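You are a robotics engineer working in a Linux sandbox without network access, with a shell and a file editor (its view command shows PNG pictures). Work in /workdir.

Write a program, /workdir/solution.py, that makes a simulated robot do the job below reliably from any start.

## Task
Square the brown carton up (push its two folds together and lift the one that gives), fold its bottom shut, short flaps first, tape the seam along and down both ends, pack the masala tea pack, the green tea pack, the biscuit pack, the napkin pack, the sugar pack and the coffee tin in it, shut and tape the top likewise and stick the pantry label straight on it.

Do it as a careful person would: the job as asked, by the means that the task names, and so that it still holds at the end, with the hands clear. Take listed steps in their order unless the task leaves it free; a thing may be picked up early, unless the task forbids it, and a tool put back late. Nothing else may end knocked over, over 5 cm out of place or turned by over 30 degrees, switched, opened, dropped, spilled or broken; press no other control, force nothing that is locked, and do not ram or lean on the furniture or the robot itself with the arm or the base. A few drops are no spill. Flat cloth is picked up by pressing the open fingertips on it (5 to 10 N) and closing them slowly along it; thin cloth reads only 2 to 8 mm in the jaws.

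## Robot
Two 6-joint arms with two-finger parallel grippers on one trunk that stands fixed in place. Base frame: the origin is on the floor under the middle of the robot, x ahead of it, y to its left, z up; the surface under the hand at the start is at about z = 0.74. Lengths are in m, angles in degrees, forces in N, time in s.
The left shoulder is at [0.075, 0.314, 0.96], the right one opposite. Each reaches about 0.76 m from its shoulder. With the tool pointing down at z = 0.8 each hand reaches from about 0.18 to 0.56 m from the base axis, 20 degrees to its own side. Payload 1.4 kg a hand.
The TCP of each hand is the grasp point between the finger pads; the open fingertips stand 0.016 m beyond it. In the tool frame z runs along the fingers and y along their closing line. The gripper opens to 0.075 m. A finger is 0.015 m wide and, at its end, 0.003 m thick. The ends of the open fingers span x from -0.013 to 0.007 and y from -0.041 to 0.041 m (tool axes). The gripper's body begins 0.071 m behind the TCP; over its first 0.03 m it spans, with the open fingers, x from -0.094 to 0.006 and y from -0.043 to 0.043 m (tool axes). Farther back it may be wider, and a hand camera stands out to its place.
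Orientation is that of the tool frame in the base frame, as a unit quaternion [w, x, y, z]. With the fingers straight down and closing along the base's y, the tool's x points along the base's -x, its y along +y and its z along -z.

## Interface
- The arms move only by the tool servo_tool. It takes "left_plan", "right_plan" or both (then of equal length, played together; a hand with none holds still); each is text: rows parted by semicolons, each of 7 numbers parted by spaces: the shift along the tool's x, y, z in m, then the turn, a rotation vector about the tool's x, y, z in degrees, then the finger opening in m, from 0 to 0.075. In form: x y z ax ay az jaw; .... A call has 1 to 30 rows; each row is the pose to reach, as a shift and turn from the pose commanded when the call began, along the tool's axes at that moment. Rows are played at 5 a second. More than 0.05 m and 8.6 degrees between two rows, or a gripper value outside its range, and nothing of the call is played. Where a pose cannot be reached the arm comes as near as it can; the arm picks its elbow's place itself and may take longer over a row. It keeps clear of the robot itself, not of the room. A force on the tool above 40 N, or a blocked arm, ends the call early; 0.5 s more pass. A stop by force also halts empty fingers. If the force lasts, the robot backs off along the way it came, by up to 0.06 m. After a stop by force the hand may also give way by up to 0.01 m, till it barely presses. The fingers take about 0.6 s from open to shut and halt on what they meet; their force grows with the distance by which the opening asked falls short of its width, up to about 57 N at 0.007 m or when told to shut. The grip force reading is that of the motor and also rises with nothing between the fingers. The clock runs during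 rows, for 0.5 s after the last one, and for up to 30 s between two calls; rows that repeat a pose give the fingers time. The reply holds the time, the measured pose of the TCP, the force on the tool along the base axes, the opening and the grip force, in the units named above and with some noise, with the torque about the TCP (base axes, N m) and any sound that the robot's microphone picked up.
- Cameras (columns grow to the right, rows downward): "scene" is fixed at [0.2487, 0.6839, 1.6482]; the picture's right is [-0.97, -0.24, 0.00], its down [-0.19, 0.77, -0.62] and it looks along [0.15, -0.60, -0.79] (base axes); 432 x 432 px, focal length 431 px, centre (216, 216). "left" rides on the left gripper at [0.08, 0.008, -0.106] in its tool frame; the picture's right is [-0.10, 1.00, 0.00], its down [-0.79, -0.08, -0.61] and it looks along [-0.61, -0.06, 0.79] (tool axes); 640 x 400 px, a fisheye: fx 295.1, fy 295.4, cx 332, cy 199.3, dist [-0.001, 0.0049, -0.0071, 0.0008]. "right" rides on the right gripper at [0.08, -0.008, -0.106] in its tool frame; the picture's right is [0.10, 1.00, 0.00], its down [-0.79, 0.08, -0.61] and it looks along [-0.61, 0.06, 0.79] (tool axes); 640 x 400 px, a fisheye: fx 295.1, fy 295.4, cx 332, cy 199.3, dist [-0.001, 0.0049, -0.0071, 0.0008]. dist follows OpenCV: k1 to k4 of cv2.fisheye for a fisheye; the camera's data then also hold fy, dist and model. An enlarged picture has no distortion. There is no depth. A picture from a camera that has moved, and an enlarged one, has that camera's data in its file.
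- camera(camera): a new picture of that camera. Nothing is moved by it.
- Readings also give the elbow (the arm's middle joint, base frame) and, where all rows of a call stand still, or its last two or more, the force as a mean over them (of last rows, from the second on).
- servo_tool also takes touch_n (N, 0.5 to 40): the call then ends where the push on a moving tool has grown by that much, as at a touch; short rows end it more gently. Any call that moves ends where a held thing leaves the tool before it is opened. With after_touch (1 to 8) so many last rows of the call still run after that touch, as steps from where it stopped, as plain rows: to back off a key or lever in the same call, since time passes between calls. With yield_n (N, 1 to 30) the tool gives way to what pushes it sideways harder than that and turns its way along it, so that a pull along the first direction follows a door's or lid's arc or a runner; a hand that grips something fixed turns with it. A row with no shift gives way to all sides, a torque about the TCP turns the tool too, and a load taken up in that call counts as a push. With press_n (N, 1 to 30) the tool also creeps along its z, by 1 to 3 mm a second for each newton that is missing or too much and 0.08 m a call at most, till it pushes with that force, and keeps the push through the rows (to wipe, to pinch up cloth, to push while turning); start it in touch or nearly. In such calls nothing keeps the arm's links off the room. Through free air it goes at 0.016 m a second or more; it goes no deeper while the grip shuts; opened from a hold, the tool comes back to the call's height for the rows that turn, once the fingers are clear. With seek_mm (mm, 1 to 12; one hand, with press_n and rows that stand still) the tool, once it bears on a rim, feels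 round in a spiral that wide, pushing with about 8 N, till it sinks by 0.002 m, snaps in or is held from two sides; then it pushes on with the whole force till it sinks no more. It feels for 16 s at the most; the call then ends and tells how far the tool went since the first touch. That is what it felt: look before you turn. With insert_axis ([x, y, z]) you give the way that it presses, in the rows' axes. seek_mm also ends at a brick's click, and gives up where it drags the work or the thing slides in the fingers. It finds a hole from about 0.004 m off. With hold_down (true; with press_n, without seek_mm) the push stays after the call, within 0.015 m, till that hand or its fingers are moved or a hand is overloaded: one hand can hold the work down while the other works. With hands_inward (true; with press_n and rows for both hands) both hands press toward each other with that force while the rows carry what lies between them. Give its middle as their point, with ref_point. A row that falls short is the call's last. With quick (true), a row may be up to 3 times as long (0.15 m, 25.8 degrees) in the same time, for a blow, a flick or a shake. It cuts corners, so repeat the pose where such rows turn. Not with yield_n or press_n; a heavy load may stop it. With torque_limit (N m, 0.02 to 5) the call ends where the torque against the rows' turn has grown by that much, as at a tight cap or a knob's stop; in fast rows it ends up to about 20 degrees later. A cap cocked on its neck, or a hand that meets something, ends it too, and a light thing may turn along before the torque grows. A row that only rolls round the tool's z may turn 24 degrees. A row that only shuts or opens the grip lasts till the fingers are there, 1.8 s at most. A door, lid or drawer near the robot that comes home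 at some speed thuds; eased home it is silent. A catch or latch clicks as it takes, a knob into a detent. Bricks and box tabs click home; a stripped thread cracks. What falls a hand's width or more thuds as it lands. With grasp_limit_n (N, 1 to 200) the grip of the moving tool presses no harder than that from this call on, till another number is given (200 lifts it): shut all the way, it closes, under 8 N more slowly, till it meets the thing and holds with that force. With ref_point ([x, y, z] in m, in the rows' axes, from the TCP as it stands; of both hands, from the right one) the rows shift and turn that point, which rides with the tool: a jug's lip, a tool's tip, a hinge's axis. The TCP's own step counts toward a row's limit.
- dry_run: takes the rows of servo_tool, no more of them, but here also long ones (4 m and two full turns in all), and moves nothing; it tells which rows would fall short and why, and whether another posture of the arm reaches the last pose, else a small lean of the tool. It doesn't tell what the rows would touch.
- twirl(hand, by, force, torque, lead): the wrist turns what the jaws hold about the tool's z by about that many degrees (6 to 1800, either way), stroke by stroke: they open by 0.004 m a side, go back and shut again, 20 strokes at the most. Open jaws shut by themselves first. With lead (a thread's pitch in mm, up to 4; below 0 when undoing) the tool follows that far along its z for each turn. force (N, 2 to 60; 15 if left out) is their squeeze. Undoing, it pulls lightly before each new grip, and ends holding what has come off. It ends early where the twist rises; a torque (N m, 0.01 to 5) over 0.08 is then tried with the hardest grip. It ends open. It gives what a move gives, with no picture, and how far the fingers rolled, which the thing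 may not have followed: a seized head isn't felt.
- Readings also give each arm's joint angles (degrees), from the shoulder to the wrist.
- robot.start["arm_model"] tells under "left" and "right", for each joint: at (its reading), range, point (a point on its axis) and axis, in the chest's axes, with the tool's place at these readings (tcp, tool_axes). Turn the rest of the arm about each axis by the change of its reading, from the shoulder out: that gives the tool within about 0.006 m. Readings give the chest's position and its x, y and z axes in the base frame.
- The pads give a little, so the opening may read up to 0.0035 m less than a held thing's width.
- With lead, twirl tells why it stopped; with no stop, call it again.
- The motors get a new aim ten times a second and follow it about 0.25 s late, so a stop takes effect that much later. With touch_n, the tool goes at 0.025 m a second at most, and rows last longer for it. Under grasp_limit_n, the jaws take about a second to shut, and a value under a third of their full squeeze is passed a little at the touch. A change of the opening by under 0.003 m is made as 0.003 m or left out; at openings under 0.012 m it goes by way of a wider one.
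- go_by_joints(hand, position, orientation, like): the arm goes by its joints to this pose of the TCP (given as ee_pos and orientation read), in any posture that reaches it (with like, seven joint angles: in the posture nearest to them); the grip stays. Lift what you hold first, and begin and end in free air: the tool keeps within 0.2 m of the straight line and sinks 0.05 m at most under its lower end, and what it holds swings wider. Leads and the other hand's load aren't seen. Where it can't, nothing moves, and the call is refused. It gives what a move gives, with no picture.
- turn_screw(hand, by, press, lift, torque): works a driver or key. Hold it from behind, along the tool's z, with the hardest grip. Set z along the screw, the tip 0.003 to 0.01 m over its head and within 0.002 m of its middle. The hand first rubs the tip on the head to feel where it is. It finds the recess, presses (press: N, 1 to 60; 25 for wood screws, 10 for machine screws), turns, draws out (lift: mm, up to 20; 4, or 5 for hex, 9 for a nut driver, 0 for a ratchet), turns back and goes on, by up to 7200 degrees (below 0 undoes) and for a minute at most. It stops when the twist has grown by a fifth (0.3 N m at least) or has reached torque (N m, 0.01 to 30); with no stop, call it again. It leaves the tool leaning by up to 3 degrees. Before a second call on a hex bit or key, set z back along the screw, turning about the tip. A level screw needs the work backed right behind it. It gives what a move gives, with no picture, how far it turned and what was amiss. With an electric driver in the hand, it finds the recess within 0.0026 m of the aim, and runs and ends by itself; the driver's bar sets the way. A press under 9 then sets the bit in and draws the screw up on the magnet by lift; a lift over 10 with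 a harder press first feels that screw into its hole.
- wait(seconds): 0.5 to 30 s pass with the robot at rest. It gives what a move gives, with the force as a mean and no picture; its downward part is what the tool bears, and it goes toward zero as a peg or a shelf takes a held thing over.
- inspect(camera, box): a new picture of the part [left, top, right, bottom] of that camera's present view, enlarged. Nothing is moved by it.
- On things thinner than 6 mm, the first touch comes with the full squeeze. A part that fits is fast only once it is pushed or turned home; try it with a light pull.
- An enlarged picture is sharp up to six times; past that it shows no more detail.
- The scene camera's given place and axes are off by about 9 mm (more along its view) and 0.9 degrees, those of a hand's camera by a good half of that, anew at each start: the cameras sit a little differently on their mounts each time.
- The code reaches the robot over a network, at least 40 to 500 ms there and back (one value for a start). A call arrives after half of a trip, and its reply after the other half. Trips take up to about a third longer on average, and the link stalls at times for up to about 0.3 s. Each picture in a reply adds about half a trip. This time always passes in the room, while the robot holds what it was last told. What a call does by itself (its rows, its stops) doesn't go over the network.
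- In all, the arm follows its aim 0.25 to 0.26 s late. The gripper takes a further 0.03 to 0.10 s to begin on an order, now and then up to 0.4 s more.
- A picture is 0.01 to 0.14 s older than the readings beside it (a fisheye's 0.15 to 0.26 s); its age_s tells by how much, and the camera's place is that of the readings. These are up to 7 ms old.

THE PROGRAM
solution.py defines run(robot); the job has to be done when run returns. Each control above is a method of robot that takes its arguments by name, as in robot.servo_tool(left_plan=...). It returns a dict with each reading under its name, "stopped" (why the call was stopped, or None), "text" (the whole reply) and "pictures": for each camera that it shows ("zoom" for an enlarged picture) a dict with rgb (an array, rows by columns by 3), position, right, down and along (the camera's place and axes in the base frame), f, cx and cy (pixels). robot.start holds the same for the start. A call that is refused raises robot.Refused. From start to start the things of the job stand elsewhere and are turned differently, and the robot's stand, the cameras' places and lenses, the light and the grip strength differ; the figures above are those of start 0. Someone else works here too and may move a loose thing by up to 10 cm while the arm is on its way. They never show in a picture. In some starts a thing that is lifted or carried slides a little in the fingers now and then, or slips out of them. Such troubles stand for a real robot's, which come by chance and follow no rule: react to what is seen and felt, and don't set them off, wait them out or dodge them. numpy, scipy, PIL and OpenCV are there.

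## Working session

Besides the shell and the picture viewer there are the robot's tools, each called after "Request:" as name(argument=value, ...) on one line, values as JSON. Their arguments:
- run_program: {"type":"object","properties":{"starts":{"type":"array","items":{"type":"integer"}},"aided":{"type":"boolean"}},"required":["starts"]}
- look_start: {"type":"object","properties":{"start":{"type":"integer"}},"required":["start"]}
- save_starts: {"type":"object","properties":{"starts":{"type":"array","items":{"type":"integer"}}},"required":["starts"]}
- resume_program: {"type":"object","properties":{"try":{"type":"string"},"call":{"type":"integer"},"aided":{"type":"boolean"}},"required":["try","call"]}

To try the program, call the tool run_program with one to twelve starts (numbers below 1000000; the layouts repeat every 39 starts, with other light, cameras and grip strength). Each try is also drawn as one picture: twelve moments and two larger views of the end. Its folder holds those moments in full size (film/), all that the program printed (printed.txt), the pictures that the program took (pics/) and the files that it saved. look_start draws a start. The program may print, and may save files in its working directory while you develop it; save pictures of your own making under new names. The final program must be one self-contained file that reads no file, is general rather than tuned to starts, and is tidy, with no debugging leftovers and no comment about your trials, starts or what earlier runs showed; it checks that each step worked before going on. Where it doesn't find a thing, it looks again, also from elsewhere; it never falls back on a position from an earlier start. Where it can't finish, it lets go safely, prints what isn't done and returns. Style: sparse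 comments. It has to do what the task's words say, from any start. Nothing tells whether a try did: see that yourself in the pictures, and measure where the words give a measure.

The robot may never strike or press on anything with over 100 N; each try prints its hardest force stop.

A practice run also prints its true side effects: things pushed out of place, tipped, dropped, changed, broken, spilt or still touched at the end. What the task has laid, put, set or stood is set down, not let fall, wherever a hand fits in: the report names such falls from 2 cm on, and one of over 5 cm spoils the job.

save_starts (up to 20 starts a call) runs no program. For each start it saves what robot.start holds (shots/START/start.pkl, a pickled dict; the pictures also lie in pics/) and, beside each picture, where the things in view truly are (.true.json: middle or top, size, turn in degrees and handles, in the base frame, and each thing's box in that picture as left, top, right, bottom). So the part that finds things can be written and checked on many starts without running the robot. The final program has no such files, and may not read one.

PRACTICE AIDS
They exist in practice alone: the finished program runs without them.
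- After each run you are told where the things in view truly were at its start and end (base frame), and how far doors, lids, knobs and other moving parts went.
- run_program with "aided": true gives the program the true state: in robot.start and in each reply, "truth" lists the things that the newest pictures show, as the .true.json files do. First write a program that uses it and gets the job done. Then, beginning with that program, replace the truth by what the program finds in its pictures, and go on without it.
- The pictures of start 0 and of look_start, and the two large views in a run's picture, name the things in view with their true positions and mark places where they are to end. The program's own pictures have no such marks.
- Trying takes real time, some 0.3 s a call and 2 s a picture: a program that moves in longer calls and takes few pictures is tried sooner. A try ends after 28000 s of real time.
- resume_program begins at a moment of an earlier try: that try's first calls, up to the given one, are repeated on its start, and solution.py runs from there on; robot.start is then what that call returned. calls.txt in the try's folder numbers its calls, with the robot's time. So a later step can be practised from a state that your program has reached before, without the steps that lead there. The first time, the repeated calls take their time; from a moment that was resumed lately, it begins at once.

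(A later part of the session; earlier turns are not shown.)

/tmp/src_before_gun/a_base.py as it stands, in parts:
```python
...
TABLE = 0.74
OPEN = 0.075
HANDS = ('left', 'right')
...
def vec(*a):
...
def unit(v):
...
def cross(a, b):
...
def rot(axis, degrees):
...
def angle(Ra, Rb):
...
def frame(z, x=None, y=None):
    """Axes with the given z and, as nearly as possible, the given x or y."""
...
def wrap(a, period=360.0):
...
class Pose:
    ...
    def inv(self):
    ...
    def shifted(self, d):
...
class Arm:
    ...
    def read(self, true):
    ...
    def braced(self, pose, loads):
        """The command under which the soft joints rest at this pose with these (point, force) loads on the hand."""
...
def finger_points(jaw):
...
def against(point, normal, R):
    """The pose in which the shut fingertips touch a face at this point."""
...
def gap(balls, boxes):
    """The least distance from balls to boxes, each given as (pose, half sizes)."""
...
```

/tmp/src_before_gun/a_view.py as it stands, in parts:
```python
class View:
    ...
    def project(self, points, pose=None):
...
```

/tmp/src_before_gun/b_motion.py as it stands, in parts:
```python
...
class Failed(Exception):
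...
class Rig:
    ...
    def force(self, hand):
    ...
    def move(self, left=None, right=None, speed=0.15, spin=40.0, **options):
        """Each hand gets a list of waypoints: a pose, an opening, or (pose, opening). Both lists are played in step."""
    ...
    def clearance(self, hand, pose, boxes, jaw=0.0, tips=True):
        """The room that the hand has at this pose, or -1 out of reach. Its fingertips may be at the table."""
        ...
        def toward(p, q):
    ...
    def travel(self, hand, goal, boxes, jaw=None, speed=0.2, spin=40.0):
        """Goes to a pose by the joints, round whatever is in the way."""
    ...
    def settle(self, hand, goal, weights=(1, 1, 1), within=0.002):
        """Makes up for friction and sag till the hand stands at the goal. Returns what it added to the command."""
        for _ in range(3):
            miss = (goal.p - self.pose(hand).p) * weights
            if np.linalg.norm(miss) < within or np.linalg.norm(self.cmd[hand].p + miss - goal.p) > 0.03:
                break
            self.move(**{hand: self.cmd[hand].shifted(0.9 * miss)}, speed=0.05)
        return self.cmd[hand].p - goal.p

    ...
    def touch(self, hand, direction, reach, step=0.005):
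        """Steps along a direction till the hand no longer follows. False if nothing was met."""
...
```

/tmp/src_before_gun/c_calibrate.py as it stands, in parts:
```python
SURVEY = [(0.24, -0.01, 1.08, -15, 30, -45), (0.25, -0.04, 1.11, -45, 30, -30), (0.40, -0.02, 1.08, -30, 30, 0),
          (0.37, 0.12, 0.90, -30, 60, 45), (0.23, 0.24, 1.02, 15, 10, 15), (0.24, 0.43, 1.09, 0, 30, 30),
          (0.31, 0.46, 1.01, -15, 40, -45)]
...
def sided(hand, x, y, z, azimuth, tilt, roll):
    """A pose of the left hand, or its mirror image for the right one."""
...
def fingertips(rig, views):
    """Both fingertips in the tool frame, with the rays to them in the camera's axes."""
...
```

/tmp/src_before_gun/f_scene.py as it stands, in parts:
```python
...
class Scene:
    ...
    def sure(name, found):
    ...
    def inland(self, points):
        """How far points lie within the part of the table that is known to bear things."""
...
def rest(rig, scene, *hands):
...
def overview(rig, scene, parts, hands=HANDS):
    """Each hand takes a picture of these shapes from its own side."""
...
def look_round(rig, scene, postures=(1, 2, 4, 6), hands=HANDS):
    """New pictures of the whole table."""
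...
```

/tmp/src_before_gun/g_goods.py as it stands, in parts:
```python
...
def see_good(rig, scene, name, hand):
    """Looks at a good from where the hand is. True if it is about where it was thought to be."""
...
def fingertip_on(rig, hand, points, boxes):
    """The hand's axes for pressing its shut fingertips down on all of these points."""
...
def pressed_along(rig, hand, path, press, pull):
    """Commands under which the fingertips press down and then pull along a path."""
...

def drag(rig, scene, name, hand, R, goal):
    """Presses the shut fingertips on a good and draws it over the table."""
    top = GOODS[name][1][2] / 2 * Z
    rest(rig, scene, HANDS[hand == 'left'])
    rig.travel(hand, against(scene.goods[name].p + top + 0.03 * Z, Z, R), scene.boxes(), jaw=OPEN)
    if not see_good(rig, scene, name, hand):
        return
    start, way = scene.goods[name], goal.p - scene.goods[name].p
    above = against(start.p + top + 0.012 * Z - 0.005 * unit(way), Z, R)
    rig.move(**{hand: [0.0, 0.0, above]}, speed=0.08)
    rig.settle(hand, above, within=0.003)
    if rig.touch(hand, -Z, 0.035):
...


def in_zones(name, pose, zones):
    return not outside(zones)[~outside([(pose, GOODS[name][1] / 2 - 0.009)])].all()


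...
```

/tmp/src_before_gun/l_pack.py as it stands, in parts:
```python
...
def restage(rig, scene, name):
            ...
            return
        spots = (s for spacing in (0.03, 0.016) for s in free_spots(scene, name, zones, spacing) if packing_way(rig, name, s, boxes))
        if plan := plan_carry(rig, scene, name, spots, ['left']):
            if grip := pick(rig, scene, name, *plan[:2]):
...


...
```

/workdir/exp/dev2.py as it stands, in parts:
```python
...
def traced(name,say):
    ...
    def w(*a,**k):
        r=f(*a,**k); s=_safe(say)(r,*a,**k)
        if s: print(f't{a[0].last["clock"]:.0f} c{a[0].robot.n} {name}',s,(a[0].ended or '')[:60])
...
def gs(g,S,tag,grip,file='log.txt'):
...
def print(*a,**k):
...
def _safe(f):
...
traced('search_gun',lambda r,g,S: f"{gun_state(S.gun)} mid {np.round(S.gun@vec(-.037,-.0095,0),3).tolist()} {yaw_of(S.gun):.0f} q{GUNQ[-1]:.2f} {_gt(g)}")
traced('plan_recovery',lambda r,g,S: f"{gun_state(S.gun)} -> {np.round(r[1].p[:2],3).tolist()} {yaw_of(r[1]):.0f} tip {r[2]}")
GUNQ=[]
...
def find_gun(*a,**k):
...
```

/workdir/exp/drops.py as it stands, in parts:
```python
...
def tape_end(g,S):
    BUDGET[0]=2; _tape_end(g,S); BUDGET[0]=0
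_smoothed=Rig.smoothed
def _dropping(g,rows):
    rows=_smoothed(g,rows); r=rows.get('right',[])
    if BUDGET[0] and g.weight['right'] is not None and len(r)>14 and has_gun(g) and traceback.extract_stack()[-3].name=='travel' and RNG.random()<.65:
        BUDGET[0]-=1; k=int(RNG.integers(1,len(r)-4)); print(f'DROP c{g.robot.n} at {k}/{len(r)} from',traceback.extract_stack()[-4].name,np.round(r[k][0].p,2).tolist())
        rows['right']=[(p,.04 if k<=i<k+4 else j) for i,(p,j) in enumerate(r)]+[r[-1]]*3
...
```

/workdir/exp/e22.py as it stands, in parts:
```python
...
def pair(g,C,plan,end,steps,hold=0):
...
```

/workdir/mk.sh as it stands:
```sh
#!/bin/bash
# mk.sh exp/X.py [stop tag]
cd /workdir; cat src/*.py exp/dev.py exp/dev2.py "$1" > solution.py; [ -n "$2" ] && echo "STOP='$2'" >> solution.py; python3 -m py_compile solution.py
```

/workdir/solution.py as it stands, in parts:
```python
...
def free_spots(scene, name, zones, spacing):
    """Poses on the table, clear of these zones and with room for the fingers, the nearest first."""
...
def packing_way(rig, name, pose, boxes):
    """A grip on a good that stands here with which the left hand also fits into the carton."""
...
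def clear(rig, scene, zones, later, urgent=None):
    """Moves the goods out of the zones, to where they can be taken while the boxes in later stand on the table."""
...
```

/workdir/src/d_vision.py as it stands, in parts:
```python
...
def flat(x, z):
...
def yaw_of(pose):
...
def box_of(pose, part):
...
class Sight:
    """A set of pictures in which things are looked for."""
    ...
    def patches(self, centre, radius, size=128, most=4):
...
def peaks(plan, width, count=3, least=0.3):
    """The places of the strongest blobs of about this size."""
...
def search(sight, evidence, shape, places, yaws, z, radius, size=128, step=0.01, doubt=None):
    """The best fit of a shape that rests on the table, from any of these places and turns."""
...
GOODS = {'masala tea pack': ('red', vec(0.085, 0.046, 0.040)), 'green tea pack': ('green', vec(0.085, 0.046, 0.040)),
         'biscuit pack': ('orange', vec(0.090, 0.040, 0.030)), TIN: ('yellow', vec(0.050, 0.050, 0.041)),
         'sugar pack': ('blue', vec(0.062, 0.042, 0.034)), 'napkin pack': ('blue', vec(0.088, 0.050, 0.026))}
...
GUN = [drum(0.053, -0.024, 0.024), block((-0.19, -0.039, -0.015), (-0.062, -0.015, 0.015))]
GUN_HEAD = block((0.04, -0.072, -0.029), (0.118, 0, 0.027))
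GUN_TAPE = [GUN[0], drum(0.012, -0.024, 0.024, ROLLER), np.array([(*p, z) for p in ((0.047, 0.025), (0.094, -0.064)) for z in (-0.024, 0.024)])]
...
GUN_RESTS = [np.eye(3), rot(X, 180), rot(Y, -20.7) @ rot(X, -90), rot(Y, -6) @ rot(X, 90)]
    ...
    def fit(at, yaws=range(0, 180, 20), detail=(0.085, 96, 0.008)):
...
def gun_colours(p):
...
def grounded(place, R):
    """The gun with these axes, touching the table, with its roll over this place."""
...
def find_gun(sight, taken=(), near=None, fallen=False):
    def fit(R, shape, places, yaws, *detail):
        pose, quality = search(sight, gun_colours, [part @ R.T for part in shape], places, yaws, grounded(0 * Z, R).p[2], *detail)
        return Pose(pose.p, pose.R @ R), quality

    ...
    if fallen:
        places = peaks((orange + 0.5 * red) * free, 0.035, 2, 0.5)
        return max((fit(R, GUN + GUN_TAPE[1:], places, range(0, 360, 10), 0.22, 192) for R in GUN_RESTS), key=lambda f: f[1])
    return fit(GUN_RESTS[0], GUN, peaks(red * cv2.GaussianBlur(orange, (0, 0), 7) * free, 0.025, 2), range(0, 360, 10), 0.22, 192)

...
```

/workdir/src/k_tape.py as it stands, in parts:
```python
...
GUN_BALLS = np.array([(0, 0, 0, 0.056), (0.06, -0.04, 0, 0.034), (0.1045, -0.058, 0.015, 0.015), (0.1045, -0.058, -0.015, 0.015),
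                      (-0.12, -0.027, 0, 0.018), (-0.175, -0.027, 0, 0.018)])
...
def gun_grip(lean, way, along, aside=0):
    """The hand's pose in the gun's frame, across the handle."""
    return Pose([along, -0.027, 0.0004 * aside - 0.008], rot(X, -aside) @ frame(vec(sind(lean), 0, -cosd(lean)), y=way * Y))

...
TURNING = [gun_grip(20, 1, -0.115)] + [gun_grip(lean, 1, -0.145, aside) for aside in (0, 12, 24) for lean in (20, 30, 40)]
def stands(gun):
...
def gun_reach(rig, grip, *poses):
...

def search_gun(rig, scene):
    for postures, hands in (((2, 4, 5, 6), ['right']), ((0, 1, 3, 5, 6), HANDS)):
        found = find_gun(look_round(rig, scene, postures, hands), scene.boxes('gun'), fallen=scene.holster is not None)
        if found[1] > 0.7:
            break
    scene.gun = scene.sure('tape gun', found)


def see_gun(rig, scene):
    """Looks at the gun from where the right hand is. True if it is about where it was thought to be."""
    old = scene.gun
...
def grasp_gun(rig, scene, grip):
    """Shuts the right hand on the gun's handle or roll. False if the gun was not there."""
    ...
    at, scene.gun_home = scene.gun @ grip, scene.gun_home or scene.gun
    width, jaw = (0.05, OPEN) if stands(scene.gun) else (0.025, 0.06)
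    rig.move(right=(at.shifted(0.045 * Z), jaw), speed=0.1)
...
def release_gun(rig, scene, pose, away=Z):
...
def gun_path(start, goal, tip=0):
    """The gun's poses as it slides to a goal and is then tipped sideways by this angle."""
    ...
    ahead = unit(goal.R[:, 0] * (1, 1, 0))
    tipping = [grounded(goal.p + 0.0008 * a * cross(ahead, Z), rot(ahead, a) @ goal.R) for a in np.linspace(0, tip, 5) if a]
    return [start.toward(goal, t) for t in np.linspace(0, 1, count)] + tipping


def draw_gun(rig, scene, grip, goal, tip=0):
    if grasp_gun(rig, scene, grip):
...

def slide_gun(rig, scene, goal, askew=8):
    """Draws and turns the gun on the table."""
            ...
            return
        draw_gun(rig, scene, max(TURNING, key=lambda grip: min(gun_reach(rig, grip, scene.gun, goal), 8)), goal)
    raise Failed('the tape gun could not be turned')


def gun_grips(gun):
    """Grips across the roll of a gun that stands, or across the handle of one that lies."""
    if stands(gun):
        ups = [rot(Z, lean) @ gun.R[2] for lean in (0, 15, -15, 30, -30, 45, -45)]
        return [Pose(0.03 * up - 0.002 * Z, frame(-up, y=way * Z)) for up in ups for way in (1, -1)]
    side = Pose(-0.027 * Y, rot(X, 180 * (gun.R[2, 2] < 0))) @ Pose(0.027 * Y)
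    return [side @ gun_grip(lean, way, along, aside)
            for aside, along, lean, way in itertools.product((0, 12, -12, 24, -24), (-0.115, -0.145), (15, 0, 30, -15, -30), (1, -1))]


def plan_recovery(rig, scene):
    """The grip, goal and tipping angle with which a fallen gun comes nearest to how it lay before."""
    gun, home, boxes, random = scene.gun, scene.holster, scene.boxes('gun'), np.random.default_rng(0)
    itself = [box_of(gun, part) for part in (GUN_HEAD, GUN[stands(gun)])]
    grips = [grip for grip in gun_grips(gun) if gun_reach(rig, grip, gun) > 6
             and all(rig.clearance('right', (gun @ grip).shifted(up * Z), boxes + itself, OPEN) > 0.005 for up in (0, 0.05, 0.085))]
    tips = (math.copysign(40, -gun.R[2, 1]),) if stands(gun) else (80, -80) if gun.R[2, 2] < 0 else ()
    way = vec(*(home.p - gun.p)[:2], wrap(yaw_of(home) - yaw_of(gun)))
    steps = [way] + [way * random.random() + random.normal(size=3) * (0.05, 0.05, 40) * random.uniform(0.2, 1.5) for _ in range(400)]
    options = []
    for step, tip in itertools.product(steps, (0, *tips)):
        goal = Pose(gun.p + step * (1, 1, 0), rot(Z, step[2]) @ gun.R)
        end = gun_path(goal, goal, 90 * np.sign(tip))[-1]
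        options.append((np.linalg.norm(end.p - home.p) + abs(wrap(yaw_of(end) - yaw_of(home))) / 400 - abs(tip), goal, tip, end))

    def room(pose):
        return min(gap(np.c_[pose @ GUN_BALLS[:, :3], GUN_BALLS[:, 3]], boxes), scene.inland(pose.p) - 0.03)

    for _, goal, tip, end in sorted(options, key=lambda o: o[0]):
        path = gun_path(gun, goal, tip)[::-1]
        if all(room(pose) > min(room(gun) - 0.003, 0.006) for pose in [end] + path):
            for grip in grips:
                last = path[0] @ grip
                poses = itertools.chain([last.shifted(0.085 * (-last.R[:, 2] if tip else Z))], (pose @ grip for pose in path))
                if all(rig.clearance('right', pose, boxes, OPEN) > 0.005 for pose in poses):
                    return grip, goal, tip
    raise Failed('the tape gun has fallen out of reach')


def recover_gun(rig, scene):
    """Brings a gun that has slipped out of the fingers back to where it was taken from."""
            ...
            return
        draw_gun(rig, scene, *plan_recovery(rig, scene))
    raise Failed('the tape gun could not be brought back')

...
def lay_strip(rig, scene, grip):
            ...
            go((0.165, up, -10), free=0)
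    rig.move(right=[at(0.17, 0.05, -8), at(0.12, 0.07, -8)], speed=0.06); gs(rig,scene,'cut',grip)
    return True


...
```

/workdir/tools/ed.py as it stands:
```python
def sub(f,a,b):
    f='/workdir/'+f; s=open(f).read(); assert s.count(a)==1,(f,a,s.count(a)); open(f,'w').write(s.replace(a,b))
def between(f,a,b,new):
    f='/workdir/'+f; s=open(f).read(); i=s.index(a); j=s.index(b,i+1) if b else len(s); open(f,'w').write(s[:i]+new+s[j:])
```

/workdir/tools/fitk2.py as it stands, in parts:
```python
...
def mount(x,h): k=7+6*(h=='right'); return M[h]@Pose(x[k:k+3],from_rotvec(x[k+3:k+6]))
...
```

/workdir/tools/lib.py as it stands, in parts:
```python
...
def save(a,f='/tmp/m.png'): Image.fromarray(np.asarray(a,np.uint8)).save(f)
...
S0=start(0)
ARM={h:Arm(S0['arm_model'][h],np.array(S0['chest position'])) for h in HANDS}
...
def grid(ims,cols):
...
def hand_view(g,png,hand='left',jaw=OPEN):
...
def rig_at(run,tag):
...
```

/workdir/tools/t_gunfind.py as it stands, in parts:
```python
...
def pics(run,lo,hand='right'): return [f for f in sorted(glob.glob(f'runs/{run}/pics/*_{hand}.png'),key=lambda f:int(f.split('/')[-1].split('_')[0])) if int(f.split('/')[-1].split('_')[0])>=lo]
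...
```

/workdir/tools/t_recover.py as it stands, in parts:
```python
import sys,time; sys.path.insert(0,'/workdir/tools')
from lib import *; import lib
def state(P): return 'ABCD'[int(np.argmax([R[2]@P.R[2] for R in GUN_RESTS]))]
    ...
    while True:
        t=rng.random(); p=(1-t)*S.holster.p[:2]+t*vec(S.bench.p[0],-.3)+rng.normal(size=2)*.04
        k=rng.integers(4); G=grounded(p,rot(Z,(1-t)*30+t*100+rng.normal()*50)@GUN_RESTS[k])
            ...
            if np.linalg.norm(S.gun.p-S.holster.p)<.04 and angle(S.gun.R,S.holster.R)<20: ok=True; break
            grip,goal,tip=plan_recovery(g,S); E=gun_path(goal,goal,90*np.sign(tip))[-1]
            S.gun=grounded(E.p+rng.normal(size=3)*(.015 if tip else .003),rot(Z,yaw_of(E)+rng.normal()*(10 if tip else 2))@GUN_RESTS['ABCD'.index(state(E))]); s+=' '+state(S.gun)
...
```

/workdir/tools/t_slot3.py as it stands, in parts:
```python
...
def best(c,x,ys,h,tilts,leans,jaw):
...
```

```bash
cd /workdir; grep -E "^7(5[6-9]|6[0-4]) " runs/110_start141/trace.txt | cut -c1-75; python3 - <<'E'
import sys; sys.path.insert(0,'/workdir/tools')
from ed import *
f='src/k_tape.py'
sub(f,"0.0004 * aside - 0.008","0.0004 * abs(aside) - 0.008")
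sub(f,"width, jaw = (0.05, OPEN) if stands(scene.gun) else (0.025, 0.06)","width, jaw = (0.025, 0.06) if grip.p[0] < -0.06 else (0.055, OPEN)")
between(f,"def draw_gun(","def slide_gun(",'''def hand_path(path, grip, last_grip):
    return [pose @ grip.toward(last_grip, min(k / 4, 1)) for k, pose in enumerate(path)]


def draw_gun(rig, scene, grip, last_grip, goal, tip=0):
    if grasp_gun(rig, scene, grip):
        path = gun_path(scene.gun, goal, tip)
        poses = hand_path(path, grip, last_grip)
        rig.move(right=[rig.arm['right'].braced(p, [(p.p, -1.5 * Z)]) for p in poses] + poses[-1:], speed=0.06, spin=25)
        release_gun(rig, scene, path[-1], -poses[-1].R[:, 2] if tip else Z)
        (search_gun if tip else see_gun)(rig, scene)


''')
sub(f,"""        draw_gun(rig, scene, max(TURNING, key=lambda grip: min(gun_reach(rig, grip, scene.gun, goal), 8)), goal)
""","""        grip = max(TURNING, key=lambda grip: min(gun_reach(rig, grip, scene.gun, goal), 8))
        draw_gun(rig, scene, grip, grip, goal)
""")
between(f,"def gun_grips(","def recover_gun(",'''def gun_grips(gun):
    """Grips from above on a fallen gun's handle or roll, each with the grip that it settles into."""
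    up = gun.R[2]
    side = Pose(-0.027 * Y, rot(X, 90 * round(math.atan2(-up[1], up[2]) * 2 / math.pi))) @ Pose(0.027 * Y)
    for aside in (0, 12, -12, 24, -24):
        for along, lean, way in itertools.product((-0.115, -0.145), (15, 0, 30, -15, -30), (1, -1)):
            yield side @ gun_grip(lean, way, along, aside), side @ gun_grip(lean, way, along)
        for lean, way in itertools.product((0, 15, -15, 30, -30), (1, -1)) if stands(gun) and not aside else ():
            yield (Pose(0.035 * rot(Z, lean) @ up, frame(rot(Z, lean) @ -up, y=way * Z)),) * 2


def plan_recovery(rig, scene):
    """The grips, goal and tipping angle with which a fallen gun comes nearest to how it lay before."""
    gun, home, boxes, random = scene.gun, scene.holster, scene.boxes('gun'), np.random.default_rng(0)

    def room(pose):
        return min(gap(np.c_[pose @ GUN_BALLS[:, :3], GUN_BALLS[:, 3]], boxes), scene.inland(pose.p) - 0.03)

    def fits(grip):
        at, itself = gun @ grip, [box_of(gun, part) for part in (GUN_HEAD, GUN[bool(grip.p[0] > -0.06)])]
        return ((at @ finger_points(0.06))[:, 2].min() > TABLE - 0.002 and gun_reach(rig, grip, gun) > 6
                and all(rig.clearance('right', at.shifted(up * Z), boxes + itself, OPEN) > 0.005 for up in (0, 0.05, 0.085)))

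    grips = [pair for pair in gun_grips(gun) if fits(pair[0])]
    tips = (math.copysign(42, -gun.R[2, 1]),) if stands(gun) else (80, -80) if gun.R[2, 2] < 0 else ()
    way = vec(*(home.p - gun.p)[:2], wrap(yaw_of(home) - yaw_of(gun)))
    steps = [way] + [way * random.random() + random.normal(size=3) * (0.06, 0.06, 40) * random.uniform(0.2, 1.5) for _ in range(400)]
    options = []
    for step, tip in itertools.product(steps, (0, *tips)):
        goal = Pose(gun.p + step * (1, 1, 0), rot(Z, step[2]) @ gun.R)
        end = gun_path(goal, goal, 90 * np.sign(tip))[-1]
        options.append((np.linalg.norm(end.p - home.p) + abs(wrap(yaw_of(end) - yaw_of(home))) / 400 - abs(tip), goal, tip, end))
    for _, goal, tip, end in sorted(options, key=lambda o: o[0]):
        path = gun_path(gun, goal, tip)
        for grip, settled in grips if all(room(pose) > min(room(gun) - 0.003, 0.006) for pose in [end] + path) else ():
            last_grip = settled if tip or stands(gun) else grip
            last = path[-1] @ last_grip
            if rig.clearance('right', last.shifted(0.085 * (-last.R[:, 2] if tip else Z)), boxes, OPEN) > 0.005 and all(
                    rig.clearance('right', pose, boxes, OPEN) > 0.005 for pose in hand_path(path, grip, last_grip)[::-1]):
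                return grip, last_grip, goal, tip
    raise Failed('the tape gun has fallen out of reach')


''')
sub(f,"""speed=0.06); gs(rig,scene,'cut',grip)
""","""speed=0.06); gs(rig,scene,'cut',grip)
    rig.move(right=at(-0.21, 0.06, -20), speed=0.15)
""")
sub('src/d_vision.py',"""        places = peaks((orange + 0.5 * red) * free, 0.035, 2, 0.5)
        return max((fit(R, GUN + GUN_TAPE[1:], places, range(0, 360, 10), 0.22, 192) for R in GUN_RESTS), key=lambda f: f[1])
    return fit(GUN_RESTS[0], GUN, peaks(""","""        places = peaks((orange + 0.5 * red) * free, 0.035, 3, 0.4)
        return max((fit(R, GUN + GUN_TAPE[1:], places, range(0, 360, 10), 0.22, 192) for R in GUN_RESTS), key=lambda f: f[1])
    return fit(GUN_RESTS[0], GUN, peaks(""")
sub('src/d_vision.py',"""        pose, quality = search(sight, gun_colours, [part""","""        if R[2, 2] < -0.5:  # the side plate hides most of the roll
            shape = [GUN[0][GUN[0][:, 1] > 0.005], GUN[1], GUN_TAPE[1]]
        pose, quality = search(sight, gun_colours, [part""")
sub('src/b_motion.py',"""            if np.linalg.norm(miss) < within or np.linalg.norm(self.cmd[hand].p + miss - goal.p) > 0.03:
""","""            if np.linalg.norm(miss) < within or np.linalg.norm(self.cmd[hand].p + miss - goal.p) > 0.03 or self.force(hand) @ unit(miss) < -15:
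""")
sub('exp/dev2.py',"""{np.round(r[1].p[:2],3).tolist()} {yaw_of(r[1]):.0f} tip {r[2]}")""","""{np.round(r[2].p[:2],3).tolist()} {yaw_of(r[2]):.0f} tip {r[3]} grip {r[0].p[0]:.3f} aside {angle(r[0].R,r[1].R):.0f}")""")
sub('tools/t_recover.py',"grip,goal,tip=plan","grip,_,goal,tip=plan")
sub('tools/t_recover.py',"rng.normal(size=2)*.04","rng.normal(size=2)*.05+(.04,-.04)")
E
cat > /tmp/t.py <<'E'
exec(open('/workdir/tools/t_gunfind.py').read().split("if __name__")[0])
for run,tag in (('110_start126','flaps'),('110_start121','half'),('110_start132','half')):
    g,S=rig_at(run,tag); fs=pics(run,0)
    V=[hand_view(g,f,'right') for f in fs[-16:]]
    want=[sided('right',*SURVEY[k]).p for k in (2,4,5,6)]
    V=[min(V,key=lambda v:np.linalg.norm((v.pose@g.mount['right'].inv()).p-w)) for w in want]; Q.clear()
    P,q=find_gun(Sight(g,V),S.boxes('gun'),fallen=True); print(run,state(P),(P@vec(-.037,-.0095,0)).round(3),round(yaw_of(P)),Q)
    S.gun=P; S.holster=S.holster or flat((.44,-.505,25),TABLE+.029); t=time.time()
    r=plan_recovery(g,S); print(r[0].p,angle(r[0].R,r[1].R),r[2].p,yaw_of(r[2]),r[3],time.time()-t)
E
python3 /tmp/t.py; python3 tools/t_gunfind.py; python3 tools/t_recover.py 0 120
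```

```text
756 t1663 pick>travel l[614,309,837]F[6,1,-1]w75 M [0.33, -0.008, 0.791] rv
757 t1664 pick>travel l[623,310,853]F[9,2,0]w75 M [0.33, -0.008, 0.791] rv 
759 t1666 restage>pick l[627,310,815]F[8,2,0]w75 M [0.329, -0.008, 0.791] r
760 t1667 pick>settle l[616,311,793]F[4,0,0]w75 M [0.329, -0.008, 0.791] rv
761 t1668 pick>settle l[614,311,797]F[-2,0,-1]w75 M [0.329, -0.008, 0.791] 
762 t1669 pick>settle l[618,311,804]F[-2,-2,-1]w75 M [0.329, -0.008, 0.791]
763 t1670 restage>pick l[620,311,777]F[0,1,2]w75 M [0.329, -0.008, 0.791] r
764 t1672 restage>pick l[622,311,839]F[0,0,-2]w75 M [0.33, -0.008, 0.791] r
110_start126 B [ 0.417 -0.523  0.767] 121 ['-0.01@-127', '0.46@121', '0.13@179', '0.02@-2']
109_start126 C [ 0.389 -0.27   0.793] 114 ['0.65@91', '0.22@-85', '0.81@114', '0.64@116'] 0.5 holster (array([ 0.44, -0.51,  0.77]), 27)
109_start131 C [ 0.408 -0.403  0.793] 100 ['0.65@78', '0.46@99', '0.81@100', '0.63@104'] 0.6 holster (array([ 0.51, -0.55,  0.77]), 35)
109_start132 A [ 0.564 -0.399  0.769] 97 ['0.83@97', '0.48@122', '0.66@122', '0.52@123'] 0.6 holster None
109_start120 A [-4, 3] 1.2 ['0.91@14', '0.45@31', '0.64@179', '0.59@31']
109_start130 A [-1, -1] -0.1 ['0.90@28', '0.57@49', '0.70@46', '0.66@45']
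109_start140 A [-3, -1] -0.2 ['0.89@10', '0.48@29', '0.61@172', '0.62@26']
106_start97 A [-3, -1] -0.8 ['0.89@10', '0.54@33', '0.57@155', '0.64@29']
106_start105 A [-4, 2] 0.3 ['0.87@-2', '0.54@22', '0.45@156', '0.62@14']
106_start110 A [-3, -3] -1.7 ['0.86@14', '0.56@42', '0.63@36', '0.60@40']
106_start115 A [0, 1] 0.5 ['0.86@17', '0.55@40', '0.64@33', '0.71@33']Traceback (most recent call last):
  File "/tmp/t.py", line 9, in <module>
    r=plan_recovery(g,S); print(r[0].p,angle(r[0].R,r[1].R),r[2].p,yaw_of(r[2]),r[3],time.time()-t)
  File "lib", line 2853, in w
AttributeError: 'Rig' object has no attribute 'robot'. Did you mean: 'room'?
Traceback (most recent call last):
  File "/workdir/tools/t_recover.py", line 16, in <module>
    grip,_,goal,tip=plan_recovery(g,S); E=gun_path(goal,goal,90*np.sign(tip))[-1]
                    ~~~~~~~~~~~~~^^^^^
  File "lib", line 2853, in w
AttributeError: 'Rig' object has no attribute 'robot'. Did you mean: 'room'?
```

```bash
cd /workdir; python3 - <<'E'
import sys; sys.path.insert(0,'/workdir/tools')
from ed import *
sub('exp/dev2.py',"r=f(*a,**k); s=_safe(say)(r,*a,**k)","r=f(*a,**k); s=hasattr(a[0],'robot') and _safe(say)(r,*a,**k)")
E
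cat > /tmp/t3.py <<'E'
exec(open('/workdir/tools/t_gunfind.py').read().split("if __name__")[0])
g,S=rig_at('110_start126','flaps'); fs=pics('110_start126',0)
V=[hand_view(g,f,'right') for f in fs[-16:]]
want=[sided('right',*SURVEY[k]).p for k in (2,4,5,6)]
V=[min(V,key=lambda v:np.linalg.norm((v.pose@g.mount['right'].inv()).p-w)) for w in want]
P,q=find_gun(Sight(g,V),S.boxes('gun'),fallen=True); ims=[]
for p in Sight(g,V).patches(P.p,.2,300)[:2]:
    im=p.rgb.copy()
    for part in [GUN[0][GUN[0][:, 1] > 0.005], GUN[1], GUN_TAPE[1]]:
        cv2.polylines(im,[cv2.convexHull(p.project(P@part).astype(np.int32))],True,(0,255,0),1)
    for x in np.arange(-.08,.13,.02):
        for y in np.arange(-.08,.03,.02): cv2.circle(im,tuple(p.project((P@vec(x,y,-.029))[None])[0].astype(int).tolist()),1 if abs(x)+abs(y)>1e-6 else 2,(0,0,255),-1)
    ims+=[im,np.dstack([(gun_colours(p)*p.free+1).clip(0,2)*127]*3).astype(np.uint8)]
save(grid(ims,4))
E
python3 /tmp/t3.py
```

```text
(no output)
```

View /tmp/m.png

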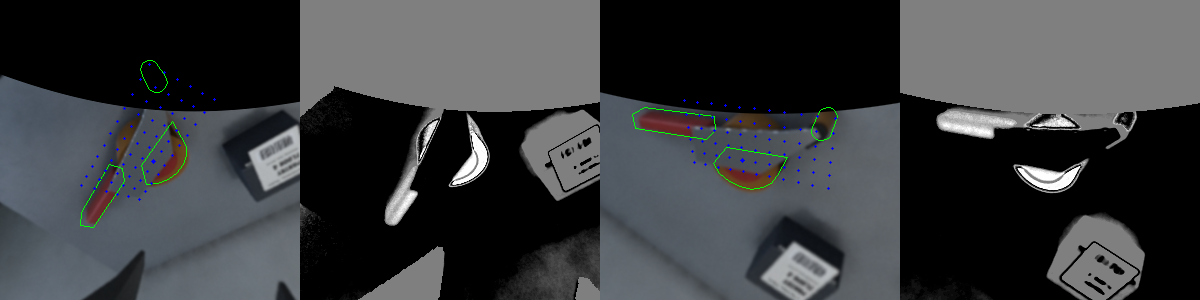

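```bash
cd /workdir; python3 - <<'E'
import sys; sys.path.insert(0,'/workdir/tools')
from ed import *
sub('src/d_vision.py',"shape = [GUN[0][GUN[0][:, 1] > 0.005], GUN[1], GUN_TAPE[1]]","shape = [GUN[0][GUN[0][:, 1] > 0.034 + 0.7 * GUN[0][:, 2]], GUN[1]]")
between('src/k_tape.py',"def search_gun(","def see_gun(",'''def search_gun(rig, scene):
    sight, fallen = look_round(rig, scene, (2, 4, 5, 6), ['right']), scene.holster is not None
    found = find_gun(sight, scene.boxes('gun'), fallen=fallen)
    if found[1] < 0.75:
        views = overview(rig, scene, [found[0] @ part for part in GUN], ['right']).views + look_round(rig, scene, (1, 3, 4), ['right']).views
        found = find_gun(Sight(rig, sight.views + views), scene.boxes('gun'), fallen=fallen)
    scene.gun = scene.sure('tape gun', found)


''')
sub('src/l_pack.py',"""        spots = (s for spacing in (0.03, 0.016) for s in free_spots(scene, name, zones, spacing) if packing_way(rig, name, s, boxes))
""","""        spots = (s for spare, spacing in ((0.025, 0.03), (0.025, 0.016), (0, 0.016)) for s in free_spots(scene, name, zones, spacing)
                 if packing_way(rig, name, s, boxes) and packing_way(rig, name, s.shifted(spare * unit((s.p - rig.arm['left'].base) * (1, 1, 0))), []))
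""")
E
python3 /tmp/t.py; python3 tools/t_gunfind.py; python3 tools/t_recover.py 0 120
```

```text
110_start126 B [ 0.418 -0.526  0.767] 122 ['-0.01@-127', '0.63@122', '0.13@179', '0.02@-2']
[-0.145 -0.027  0.008] 0.0 [ 0.302 -0.549  0.767] 142.0444943035564 80 3.280982255935669
110_start121 C [ 0.518 -0.555  0.789] 108 ['0.69@73', '0.34@-136', '0.79@108', '0.57@102']
[ 0.02  -0.028  0.   ] 0.0 [ 0.452 -0.526  0.793] 159.69589718714408 42.0 0.8397765159606934
110_start132 C [ 0.516 -0.434  0.789] 108 ['0.65@84', '0.48@100', '0.84@108', '0.58@111']
[ 0.02  -0.028  0.   ] 0.0 [ 0.388 -0.396  0.793] 159.19246505893423 42.0 0.7057738304138184
109_start126 C [ 0.389 -0.27   0.793] 114 ['0.65@91', '0.11@-80', '0.81@114', '0.64@116'] 0.5 holster (array([ 0.44, -0.51,  0.77]), 27)
109_start131 C [ 0.408 -0.403  0.793] 100 ['0.65@78', '0.44@99', '0.81@100', '0.63@104'] 0.6 holster (array([ 0.51, -0.55,  0.77]), 35)
109_start132 A [ 0.564 -0.399  0.769] 97 ['0.83@97', '0.55@120', '0.66@122', '0.52@123'] 0.6 holster None
109_start120 A [-4, 3] 1.2 ['0.91@14', '0.42@33', '0.64@179', '0.59@31']
109_start130 A [-1, -1] -0.1 ['0.90@28', '0.44@53', '0.70@46', '0.66@45']
109_start140 A [-3, -1] -0.2 ['0.89@10', '0.45@-149', '0.61@172', '0.62@26']
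106_start97 A [-3, -1] -0.8 ['0.89@10', '0.51@34', '0.57@155', '0.64@29']
106_start105 A [-4, 2] 0.3 ['0.87@-2', '0.45@-146', '0.45@156', '0.62@14']
106_start110 A [-3, -3] -1.7 ['0.86@14', '0.50@42', '0.63@36', '0.60@40']
106_start115 A [0, 1] 0.5 ['0.86@17', '0.54@38', '0.64@33', '0.71@33']
2 start45 B[ 0.45 -0.39]138: B B B B B B B B B B [ 0.47 -0.34] 44 holster [ 0.47 -0.34] 46 36
9 start110 C[ 0.42 -0.46]148: A FAILED [ 0.48 -0.59] 126 holster [ 0.47 -0.61] 16 1
12 start98 A[ 0.61 -0.43]128: FAILED [ 0.61 -0.43] 128 holster [ 0.58 -0.47] 45 1
63 start56 C[ 0.61 -0.52]131: FAILED [ 0.61 -0.52] 131 holster [ 0.53 -0.53] 29 1
91 start130 D[ 0.57 -0.51]80: FAILED [ 0.57 -0.51] 80 holster [ 0.53 -0.44] 43 1
107 start98 B[ 0.38 -0.4 ]0: FAILED [ 0.38 -0.4 ] 0 holster [ 0.58 -0.47] 45 2
bad 6
```

```bash
cd /workdir; cat > /tmp/t3.py <<'E'
exec(open('/workdir/tools/t_gunfind.py').read().split("if __name__")[0])
g,S=rig_at('104_start45','half')
for tip in (80,-80):
  for x,y in ((.3,-.35),(.38,-.35),(.46,-.35),(.3,-.5),(.38,-.5),(.46,-.5)):
    row=''
    for yaw in range(-180,180,15):
        G=grounded((x,y),rot(Z,yaw)@GUN_RESTS[1]); path=gun_path(G,G,tip); n=0
        for grip,last in gun_grips(G):
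            if angle(grip.R,last.R)>1: continue
            L=path[-1]@last
            n+=all(g.clearance('right',p,[],OPEN)>.005 for p in [L.shifted(-.085*L.R[:,2])]+hand_path(path,grip,last)[4:][::-1])
        row+=str(min(n,9)) if n else '.'
    print(tip,x,y,row)
print([ (np.round(b[0].p,2),np.round(b[1],2)) for b in S.fixed],S.low,S.bench.p)
E
python3 /tmp/t3.py
```

```text
80 0.3 -0.35 221.....................
80 0.38 -0.35 22441...................
80 0.46 -0.35 234332..................
80 0.3 -0.5 4431..................22
80 0.38 -0.5 45433.................22
80 0.46 -0.5 221..12..1.............2
-80 0.3 -0.35 ........................
-80 0.38 -0.35 ........................
-80 0.46 -0.35 ........................
-80 0.3 -0.5 ........................
-80 0.38 -0.5 ........................
-80 0.46 -0.5 ........................
[(array([0.83, 0.15, 0.84]), array([0.05, 0.22, 0.15])), (array([ 0.71, -0.25,  0.78]), array([0.06, 0.06, 0.04]))] [ 0.255 -0.466] [ 0.355 -0.03   0.74 ]
```

```bash
cd /workdir; python3 - <<'E'
import sys; sys.path.insert(0,'/workdir/tools')
from ed import *
f='src/k_tape.py'
sub(f,"""    tipping = [grounded(goal.p + 0.0008 * a * cross(ahead, Z), rot(ahead, a) @ goal.R) for a in np.linspace(0, tip, 5) if a]
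""","""    side, raised = cross(ahead, Z), 0.18 * (tip < -60)  # coming to stand on its roller, the gun is held with its handle raised
    tipping = [grounded(goal.p + 0.0008 * a * side, rot(side, raised * a) @ rot(ahead, a) @ goal.R) for a in np.linspace(0, tip, 5) if a]
""")
E
python3 /tmp/t3.py; python3 - <<'E'
exec(open('/workdir/tools/lib.py').read())
G=grounded((.4,-.4),GUN_RESTS[1])
for t in (80,-80): P=gun_path(G,G,t)[-1]; print(P.p,P@vec(-.13,-.027,0),P.R[2])
print(ARM['right'].low if hasattr(ARM['right'],'low') else [j['range'] for j in S0['arm_model']['right']['joints']])
E
```

```text
80 0.3 -0.35 221.....................
80 0.38 -0.35 22441...................
80 0.46 -0.35 234332..................
80 0.3 -0.5 4431..................22
80 0.38 -0.5 45433.................22
80 0.46 -0.5 221..12..1.............2
-80 0.3 -0.35 ........................
-80 0.38 -0.35 ...................2321.
-80 0.46 -0.35 ..................24434.
-80 0.3 -0.5 ................1242....
-80 0.38 -0.5 ................245441..
-80 0.46 -0.5 ...........221..232232..
[(array([0.83, 0.15, 0.84]), array([0.05, 0.22, 0.15])), (array([ 0.71, -0.25,  0.78]), array([0.06, 0.06, 0.04]))] [ 0.255 -0.466] [ 0.355 -0.03   0.74 ]
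[ 0.4   -0.464  0.796] [ 0.27  -0.459  0.822] [ 0.    -0.985 -0.174]
[ 0.4   -0.336  0.843] [ 0.267 -0.331  0.849] [-0.249  0.954 -0.168]Traceback (most recent call last):
  File "<stdin>", line 4, in <module>
KeyError: 'joints'
```

```bash
cd /workdir; python3 - <<'E'
import sys; sys.path.insert(0,'/workdir/tools')
from ed import *
f='src/k_tape.py'
sub(f,"0.18 * (tip < -60)","0.1 * (tip < -60)")
sub(f,"""    gun, home, boxes, random = scene.gun, scene.holster, scene.boxes('gun'), np.random.default_rng(0)
""","""    gun, boxes, random = scene.gun, scene.boxes('gun'), np.random.default_rng(0)
    home, tips = scene.holster, (math.copysign(42, -gun.R[2, 1]),) * stands(gun)
    if gun.R[2, 2] < -0.5:  # from its face it can only be stood up while it lies across the arm
        home, tips = flat((scene.bench.p[0] + 0.05, -0.44, 105), gun.p[2]), (80, -80)
""")
sub(f,"""    tips = (math.copysign(42, -gun.R[2, 1]),) if stands(gun) else (80, -80) if gun.R[2, 2] < 0 else ()
""","")
sub(f,"""        options.append((np.linalg.norm(end.p - home.p) + abs(wrap(yaw_of(end) - yaw_of(home))) / 400 - abs(tip), goal, tip, end))
""","""        far = max(np.linalg.norm((end @ (-0.13 * X) - rig.arm['right'].base)[:2]) - 0.45, 0)
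        options.append((np.linalg.norm(end.p - home.p) + abs(wrap(yaw_of(end) - yaw_of(home))) / 400 + 4 * far - abs(tip), goal, tip, end))
""")
sub(f,"itertools.product((-0.115, -0.145), (15, 0, 30, -15, -30), (1, -1))","itertools.product((-0.115, -0.145), (15, 0, 30, -15, -30, -45), (1, -1))")
E
python3 /tmp/t3.py | tail -n 7; timeout 550 python3 tools/t_recover.py 0 200
```

```text
-80 0.3 -0.35 ........................
-80 0.38 -0.35 ...................23322
-80 0.46 -0.35 2.................244444
-80 0.3 -0.5 .................24322..
-80 0.38 -0.5 ................2355432.
-80 0.46 -0.5 ...........2121.23233432
[(array([0.83, 0.15, 0.84]), array([0.05, 0.22, 0.15])), (array([ 0.71, -0.25,  0.78]), array([0.06, 0.06, 0.04]))] [ 0.255 -0.466] [ 0.355 -0.03   0.74 ]
12 start98 A[ 0.61 -0.43]128: FAILED [ 0.61 -0.43] 128 holster [ 0.58 -0.47] 45 1
63 start56 C[ 0.61 -0.52]131: FAILED [ 0.61 -0.52] 131 holster [ 0.53 -0.53] 29 1
91 start130 D[ 0.57 -0.51]80: FAILED [ 0.57 -0.51] 80 holster [ 0.53 -0.44] 43 1
107 start98 B[ 0.38 -0.4 ]0: FAILED [ 0.38 -0.4 ] 0 holster [ 0.58 -0.47] 45 2
132 start141 C[ 0.57 -0.54]96: FAILED [ 0.57 -0.54] 96 holster [ 0.55 -0.44] 43 1
164 start98 D[ 0.64 -0.58]64: FAILED [ 0.64 -0.58] 64 holster [ 0.58 -0.47] 45 1
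195 start55 D[ 0.58 -0.55]70: FAILED [ 0.58 -0.55] 70 holster [ 0.49 -0.51] 31 1
bad 7
```

```bash
cd /workdir; python3 - <<'E'
import sys; sys.path.insert(0,'/workdir/tools')
from ed import *
between('src/g_goods.py',"def drag(rig","def in_zones(",'''def draw_along(rig, hand, point, R, way, press, pull):
    """Presses the shut fingertips on a point and draws it along. Returns how far they went."""
    above, went = against(point + 0.012 * Z - 0.005 * unit(way), Z, R), 0 * Z
    rig.move(**{hand: [0.0, 0.0, above]}, speed=0.08)
    rig.settle(hand, above, within=0.003)
    if rig.touch(hand, -Z, 0.035):
        at = rig.pose(hand)
        rig.move(**{hand: pressed_along(rig, hand, [at.shifted(t * way) for t in np.linspace(0, 1, 6)], press, pull)}, speed=0.05)
        went = (rig.pose(hand).p - at.p) * (1, 1, 0)
    rig.move(**{hand: [rig.pose(hand), (rig.pose(hand).shifted(0.05 * Z), OPEN)]}, speed=0.08)
    return went


def drag(rig, scene, name, hand, R, goal):
    top = GOODS[name][1][2] / 2 * Z
    rest(rig, scene, HANDS[hand == 'left'])
    rig.travel(hand, against(scene.goods[name].p + top + 0.03 * Z, Z, R), scene.boxes(), jaw=OPEN)
    if see_good(rig, scene, name, hand):
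        start = scene.goods[name]
        scene.goods[name] = start.shifted(draw_along(rig, hand, start.p + top, R, goal.p - start.p, 4, 1.5))
        see_good(rig, scene, name, hand)


''')
f='src/k_tape.py'
sub(f,"""                return grip, last_grip, goal, tip
    raise Failed('the tape gun has fallen out of reach')

""",'''                return grip, last_grip, goal, tip
    return None


def pull_gun(rig, scene):
    """Draws the handle of a gun that cannot be gripped toward the shoulder, with the fingertips."""
    def top():
        return scene.gun @ vec(-0.14, -0.027, 0) + 0.014 * Z

    way = 0.08 * unit((rig.arm['right'].base - top()) * (1, 1, 0))
    R = fingertip_on(rig, 'right', [top(), top() + way], scene.boxes('gun') + [box_of(scene.gun, GUN_HEAD)])
    if R is None:
        raise Failed('the tape gun has fallen out of reach')
    rig.travel('right', against(top() + 0.05 * Z, Z, R), scene.boxes(), jaw=OPEN)
    if see_gun(rig, scene):
        draw_along(rig, 'right', top(), R, way, 5, 2.5)
        search_gun(rig, scene)

''')
sub(f,"""        draw_gun(rig, scene, *plan_recovery(rig, scene))
""","""        if plan := plan_recovery(rig, scene):
            draw_gun(rig, scene, *plan)
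        else:
            pull_gun(rig, scene)
""")
sub('exp/dev2.py',"""traced('plan_recovery',lambda r,g,S: f""","""traced('plan_recovery',lambda r,g,S: 'PULL' if r is None else f""")
sub('tools/t_recover.py',"grip,_,goal,tip=plan_recovery(g,S); E=","""r=plan_recovery(g,S)
            if r is None:
                top=S.gun@vec(-.14,-.027,0)+.014*Z; way=.08*unit((g.arm['right'].base-top)*(1,1,0))
                if fingertip_on(g,'right',[top,top+way],S.boxes('gun')+[box_of(S.gun,GUN_HEAD)]) is None: raise Failed()
                a,b=top-S.gun.p,top+way-S.gun.p; R=rot(Z,math.degrees(math.atan2(b[1],b[0])-math.atan2(a[1],a[0]))); S.gun=Pose(top+way-R@a,R@S.gun.R); s+=' pull'; continue
            grip,_,goal,tip=r; E=""")
E
for s in 12 63 91 107 132 164 195; do python3 tools/t_recover.py $s $((s+1)) v | head -1; done
```

```text
12 start98 A[ 0.61 -0.43]128: pull A A A [ 0.55 -0.45] 39 holster [ 0.58 -0.47] 45 1
63 start56 C[ 0.61 -0.52]131: FAILED [ 0.61 -0.52] 131 holster [ 0.53 -0.53] 29 1
91 start130 D[ 0.57 -0.51]80: pull A [ 0.51 -0.45] 36 holster [ 0.53 -0.44] 43 2
107 start98 B[ 0.38 -0.4 ]0: pull FAILED [ 0.3  -0.38] -4 holster [ 0.58 -0.47] 45 4
132 start141 C[ 0.57 -0.54]96: pull A A [ 0.55 -0.44] 45 holster [ 0.55 -0.44] 43 2
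164 start98 D[ 0.64 -0.58]64: pull A A A A A A A A [ 0.54 -0.46] 39 holster [ 0.58 -0.47] 45 3
195 start55 D[ 0.58 -0.55]70: pull A [ 0.49 -0.48] 33 holster [ 0.49 -0.51] 31 2Exception ignored on flushing sys.stdout:
BrokenPipeError: [Errno 32] Broken pipe
```

```bash
cd /workdir; python3 - <<'E'
import sys; sys.path.insert(0,'/workdir/tools')
from ed import *
f='src/k_tape.py'
sub(f,"+ 4 * far - abs(tip), goal","+ (4 * far - 9) * bool(tip), goal")
sub(f,"""way = 0.08 * unit((rig.arm['right'].base - top()) * (1, 1, 0))""","""way = 0.08 * unit((vec(0.38, -0.4, 0) - top()) * (1, 1, 0))""")
sub(f,"Draws the handle of a gun that cannot be gripped toward the shoulder, with the fingertips.","With the fingertips, draws the handle of a gun that cannot be gripped to where the arm works best.")
sub('tools/t_recover.py',"g.arm['right'].base-top","vec(.38,-.4,0)-top")
E
timeout 570 python3 tools/t_recover.py 0 200; grep -n "def make_room" -A22 src/h_square.py
```

```text
63 start56 C[ 0.61 -0.52]131: FAILED [ 0.61 -0.52] 131 holster [ 0.53 -0.53] 29 1
bad 1
121:def make_room(rig, scene):
122-    """Clears the middle of the table and brings the flat carton there."""
123-    undisturbed(rig, scene)
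124-    square, scene.bench, scene.stowage = plan_stations(scene)
125-    zones = [box_of(square, block((-0.145, -0.36, 0), (0.145, 0.14, 0))), box_of(square, block((-0.05, 0, 0), (0.07, 0.175, 0))),
126-             box_of(scene.bench, block((-0.07, -0.155, 0), (0.21, 0.155, 0))), (scene.stowage, vec(0.1, 0.175, 0))]
127-    zones += [(scene.bench @ flat((0, 0, yaw), 0), vec(0.07, 0.16, 0)) for yaw in (0, 45, 90, 135)]
128-    later = [(scene.stowage.shifted(0.093 * Z), vec(0.09, 0.13, 0.093))]
129-    sweep = [box_of(scene.sheet.toward(square, t), SHEET[0] * (1.06, 1.03, 1) + 0.004 * Y) for t in (0.1, 0.4, 0.7, 1)]
130-    clear(rig, scene, zones + sweep, later, urgent=sweep)
131-    slide_sheet(rig, scene, square)
132-    for _ in range(3):
133-        clear(rig, scene, zones, later)
134-        if undisturbed(rig, scene):
135-            break
```

```bash
cd /workdir; sed -i 's/BUDGET\[0\]=2;/BUDGET[0]=3;/; s/k=int(RNG.integers(1,len(r)-4));/k=int(RNG.integers(*((len(r)*6\/\/10,len(r)-4) if traceback.extract_stack()[-4].name!="put_gun" else (1,len(r)\/\/2))));/; s/RNG.random()<.65/RNG.random()<.8/' exp/drops.py; ./mk.sh exp/drops.py strip2
```

```text
(no output)
```

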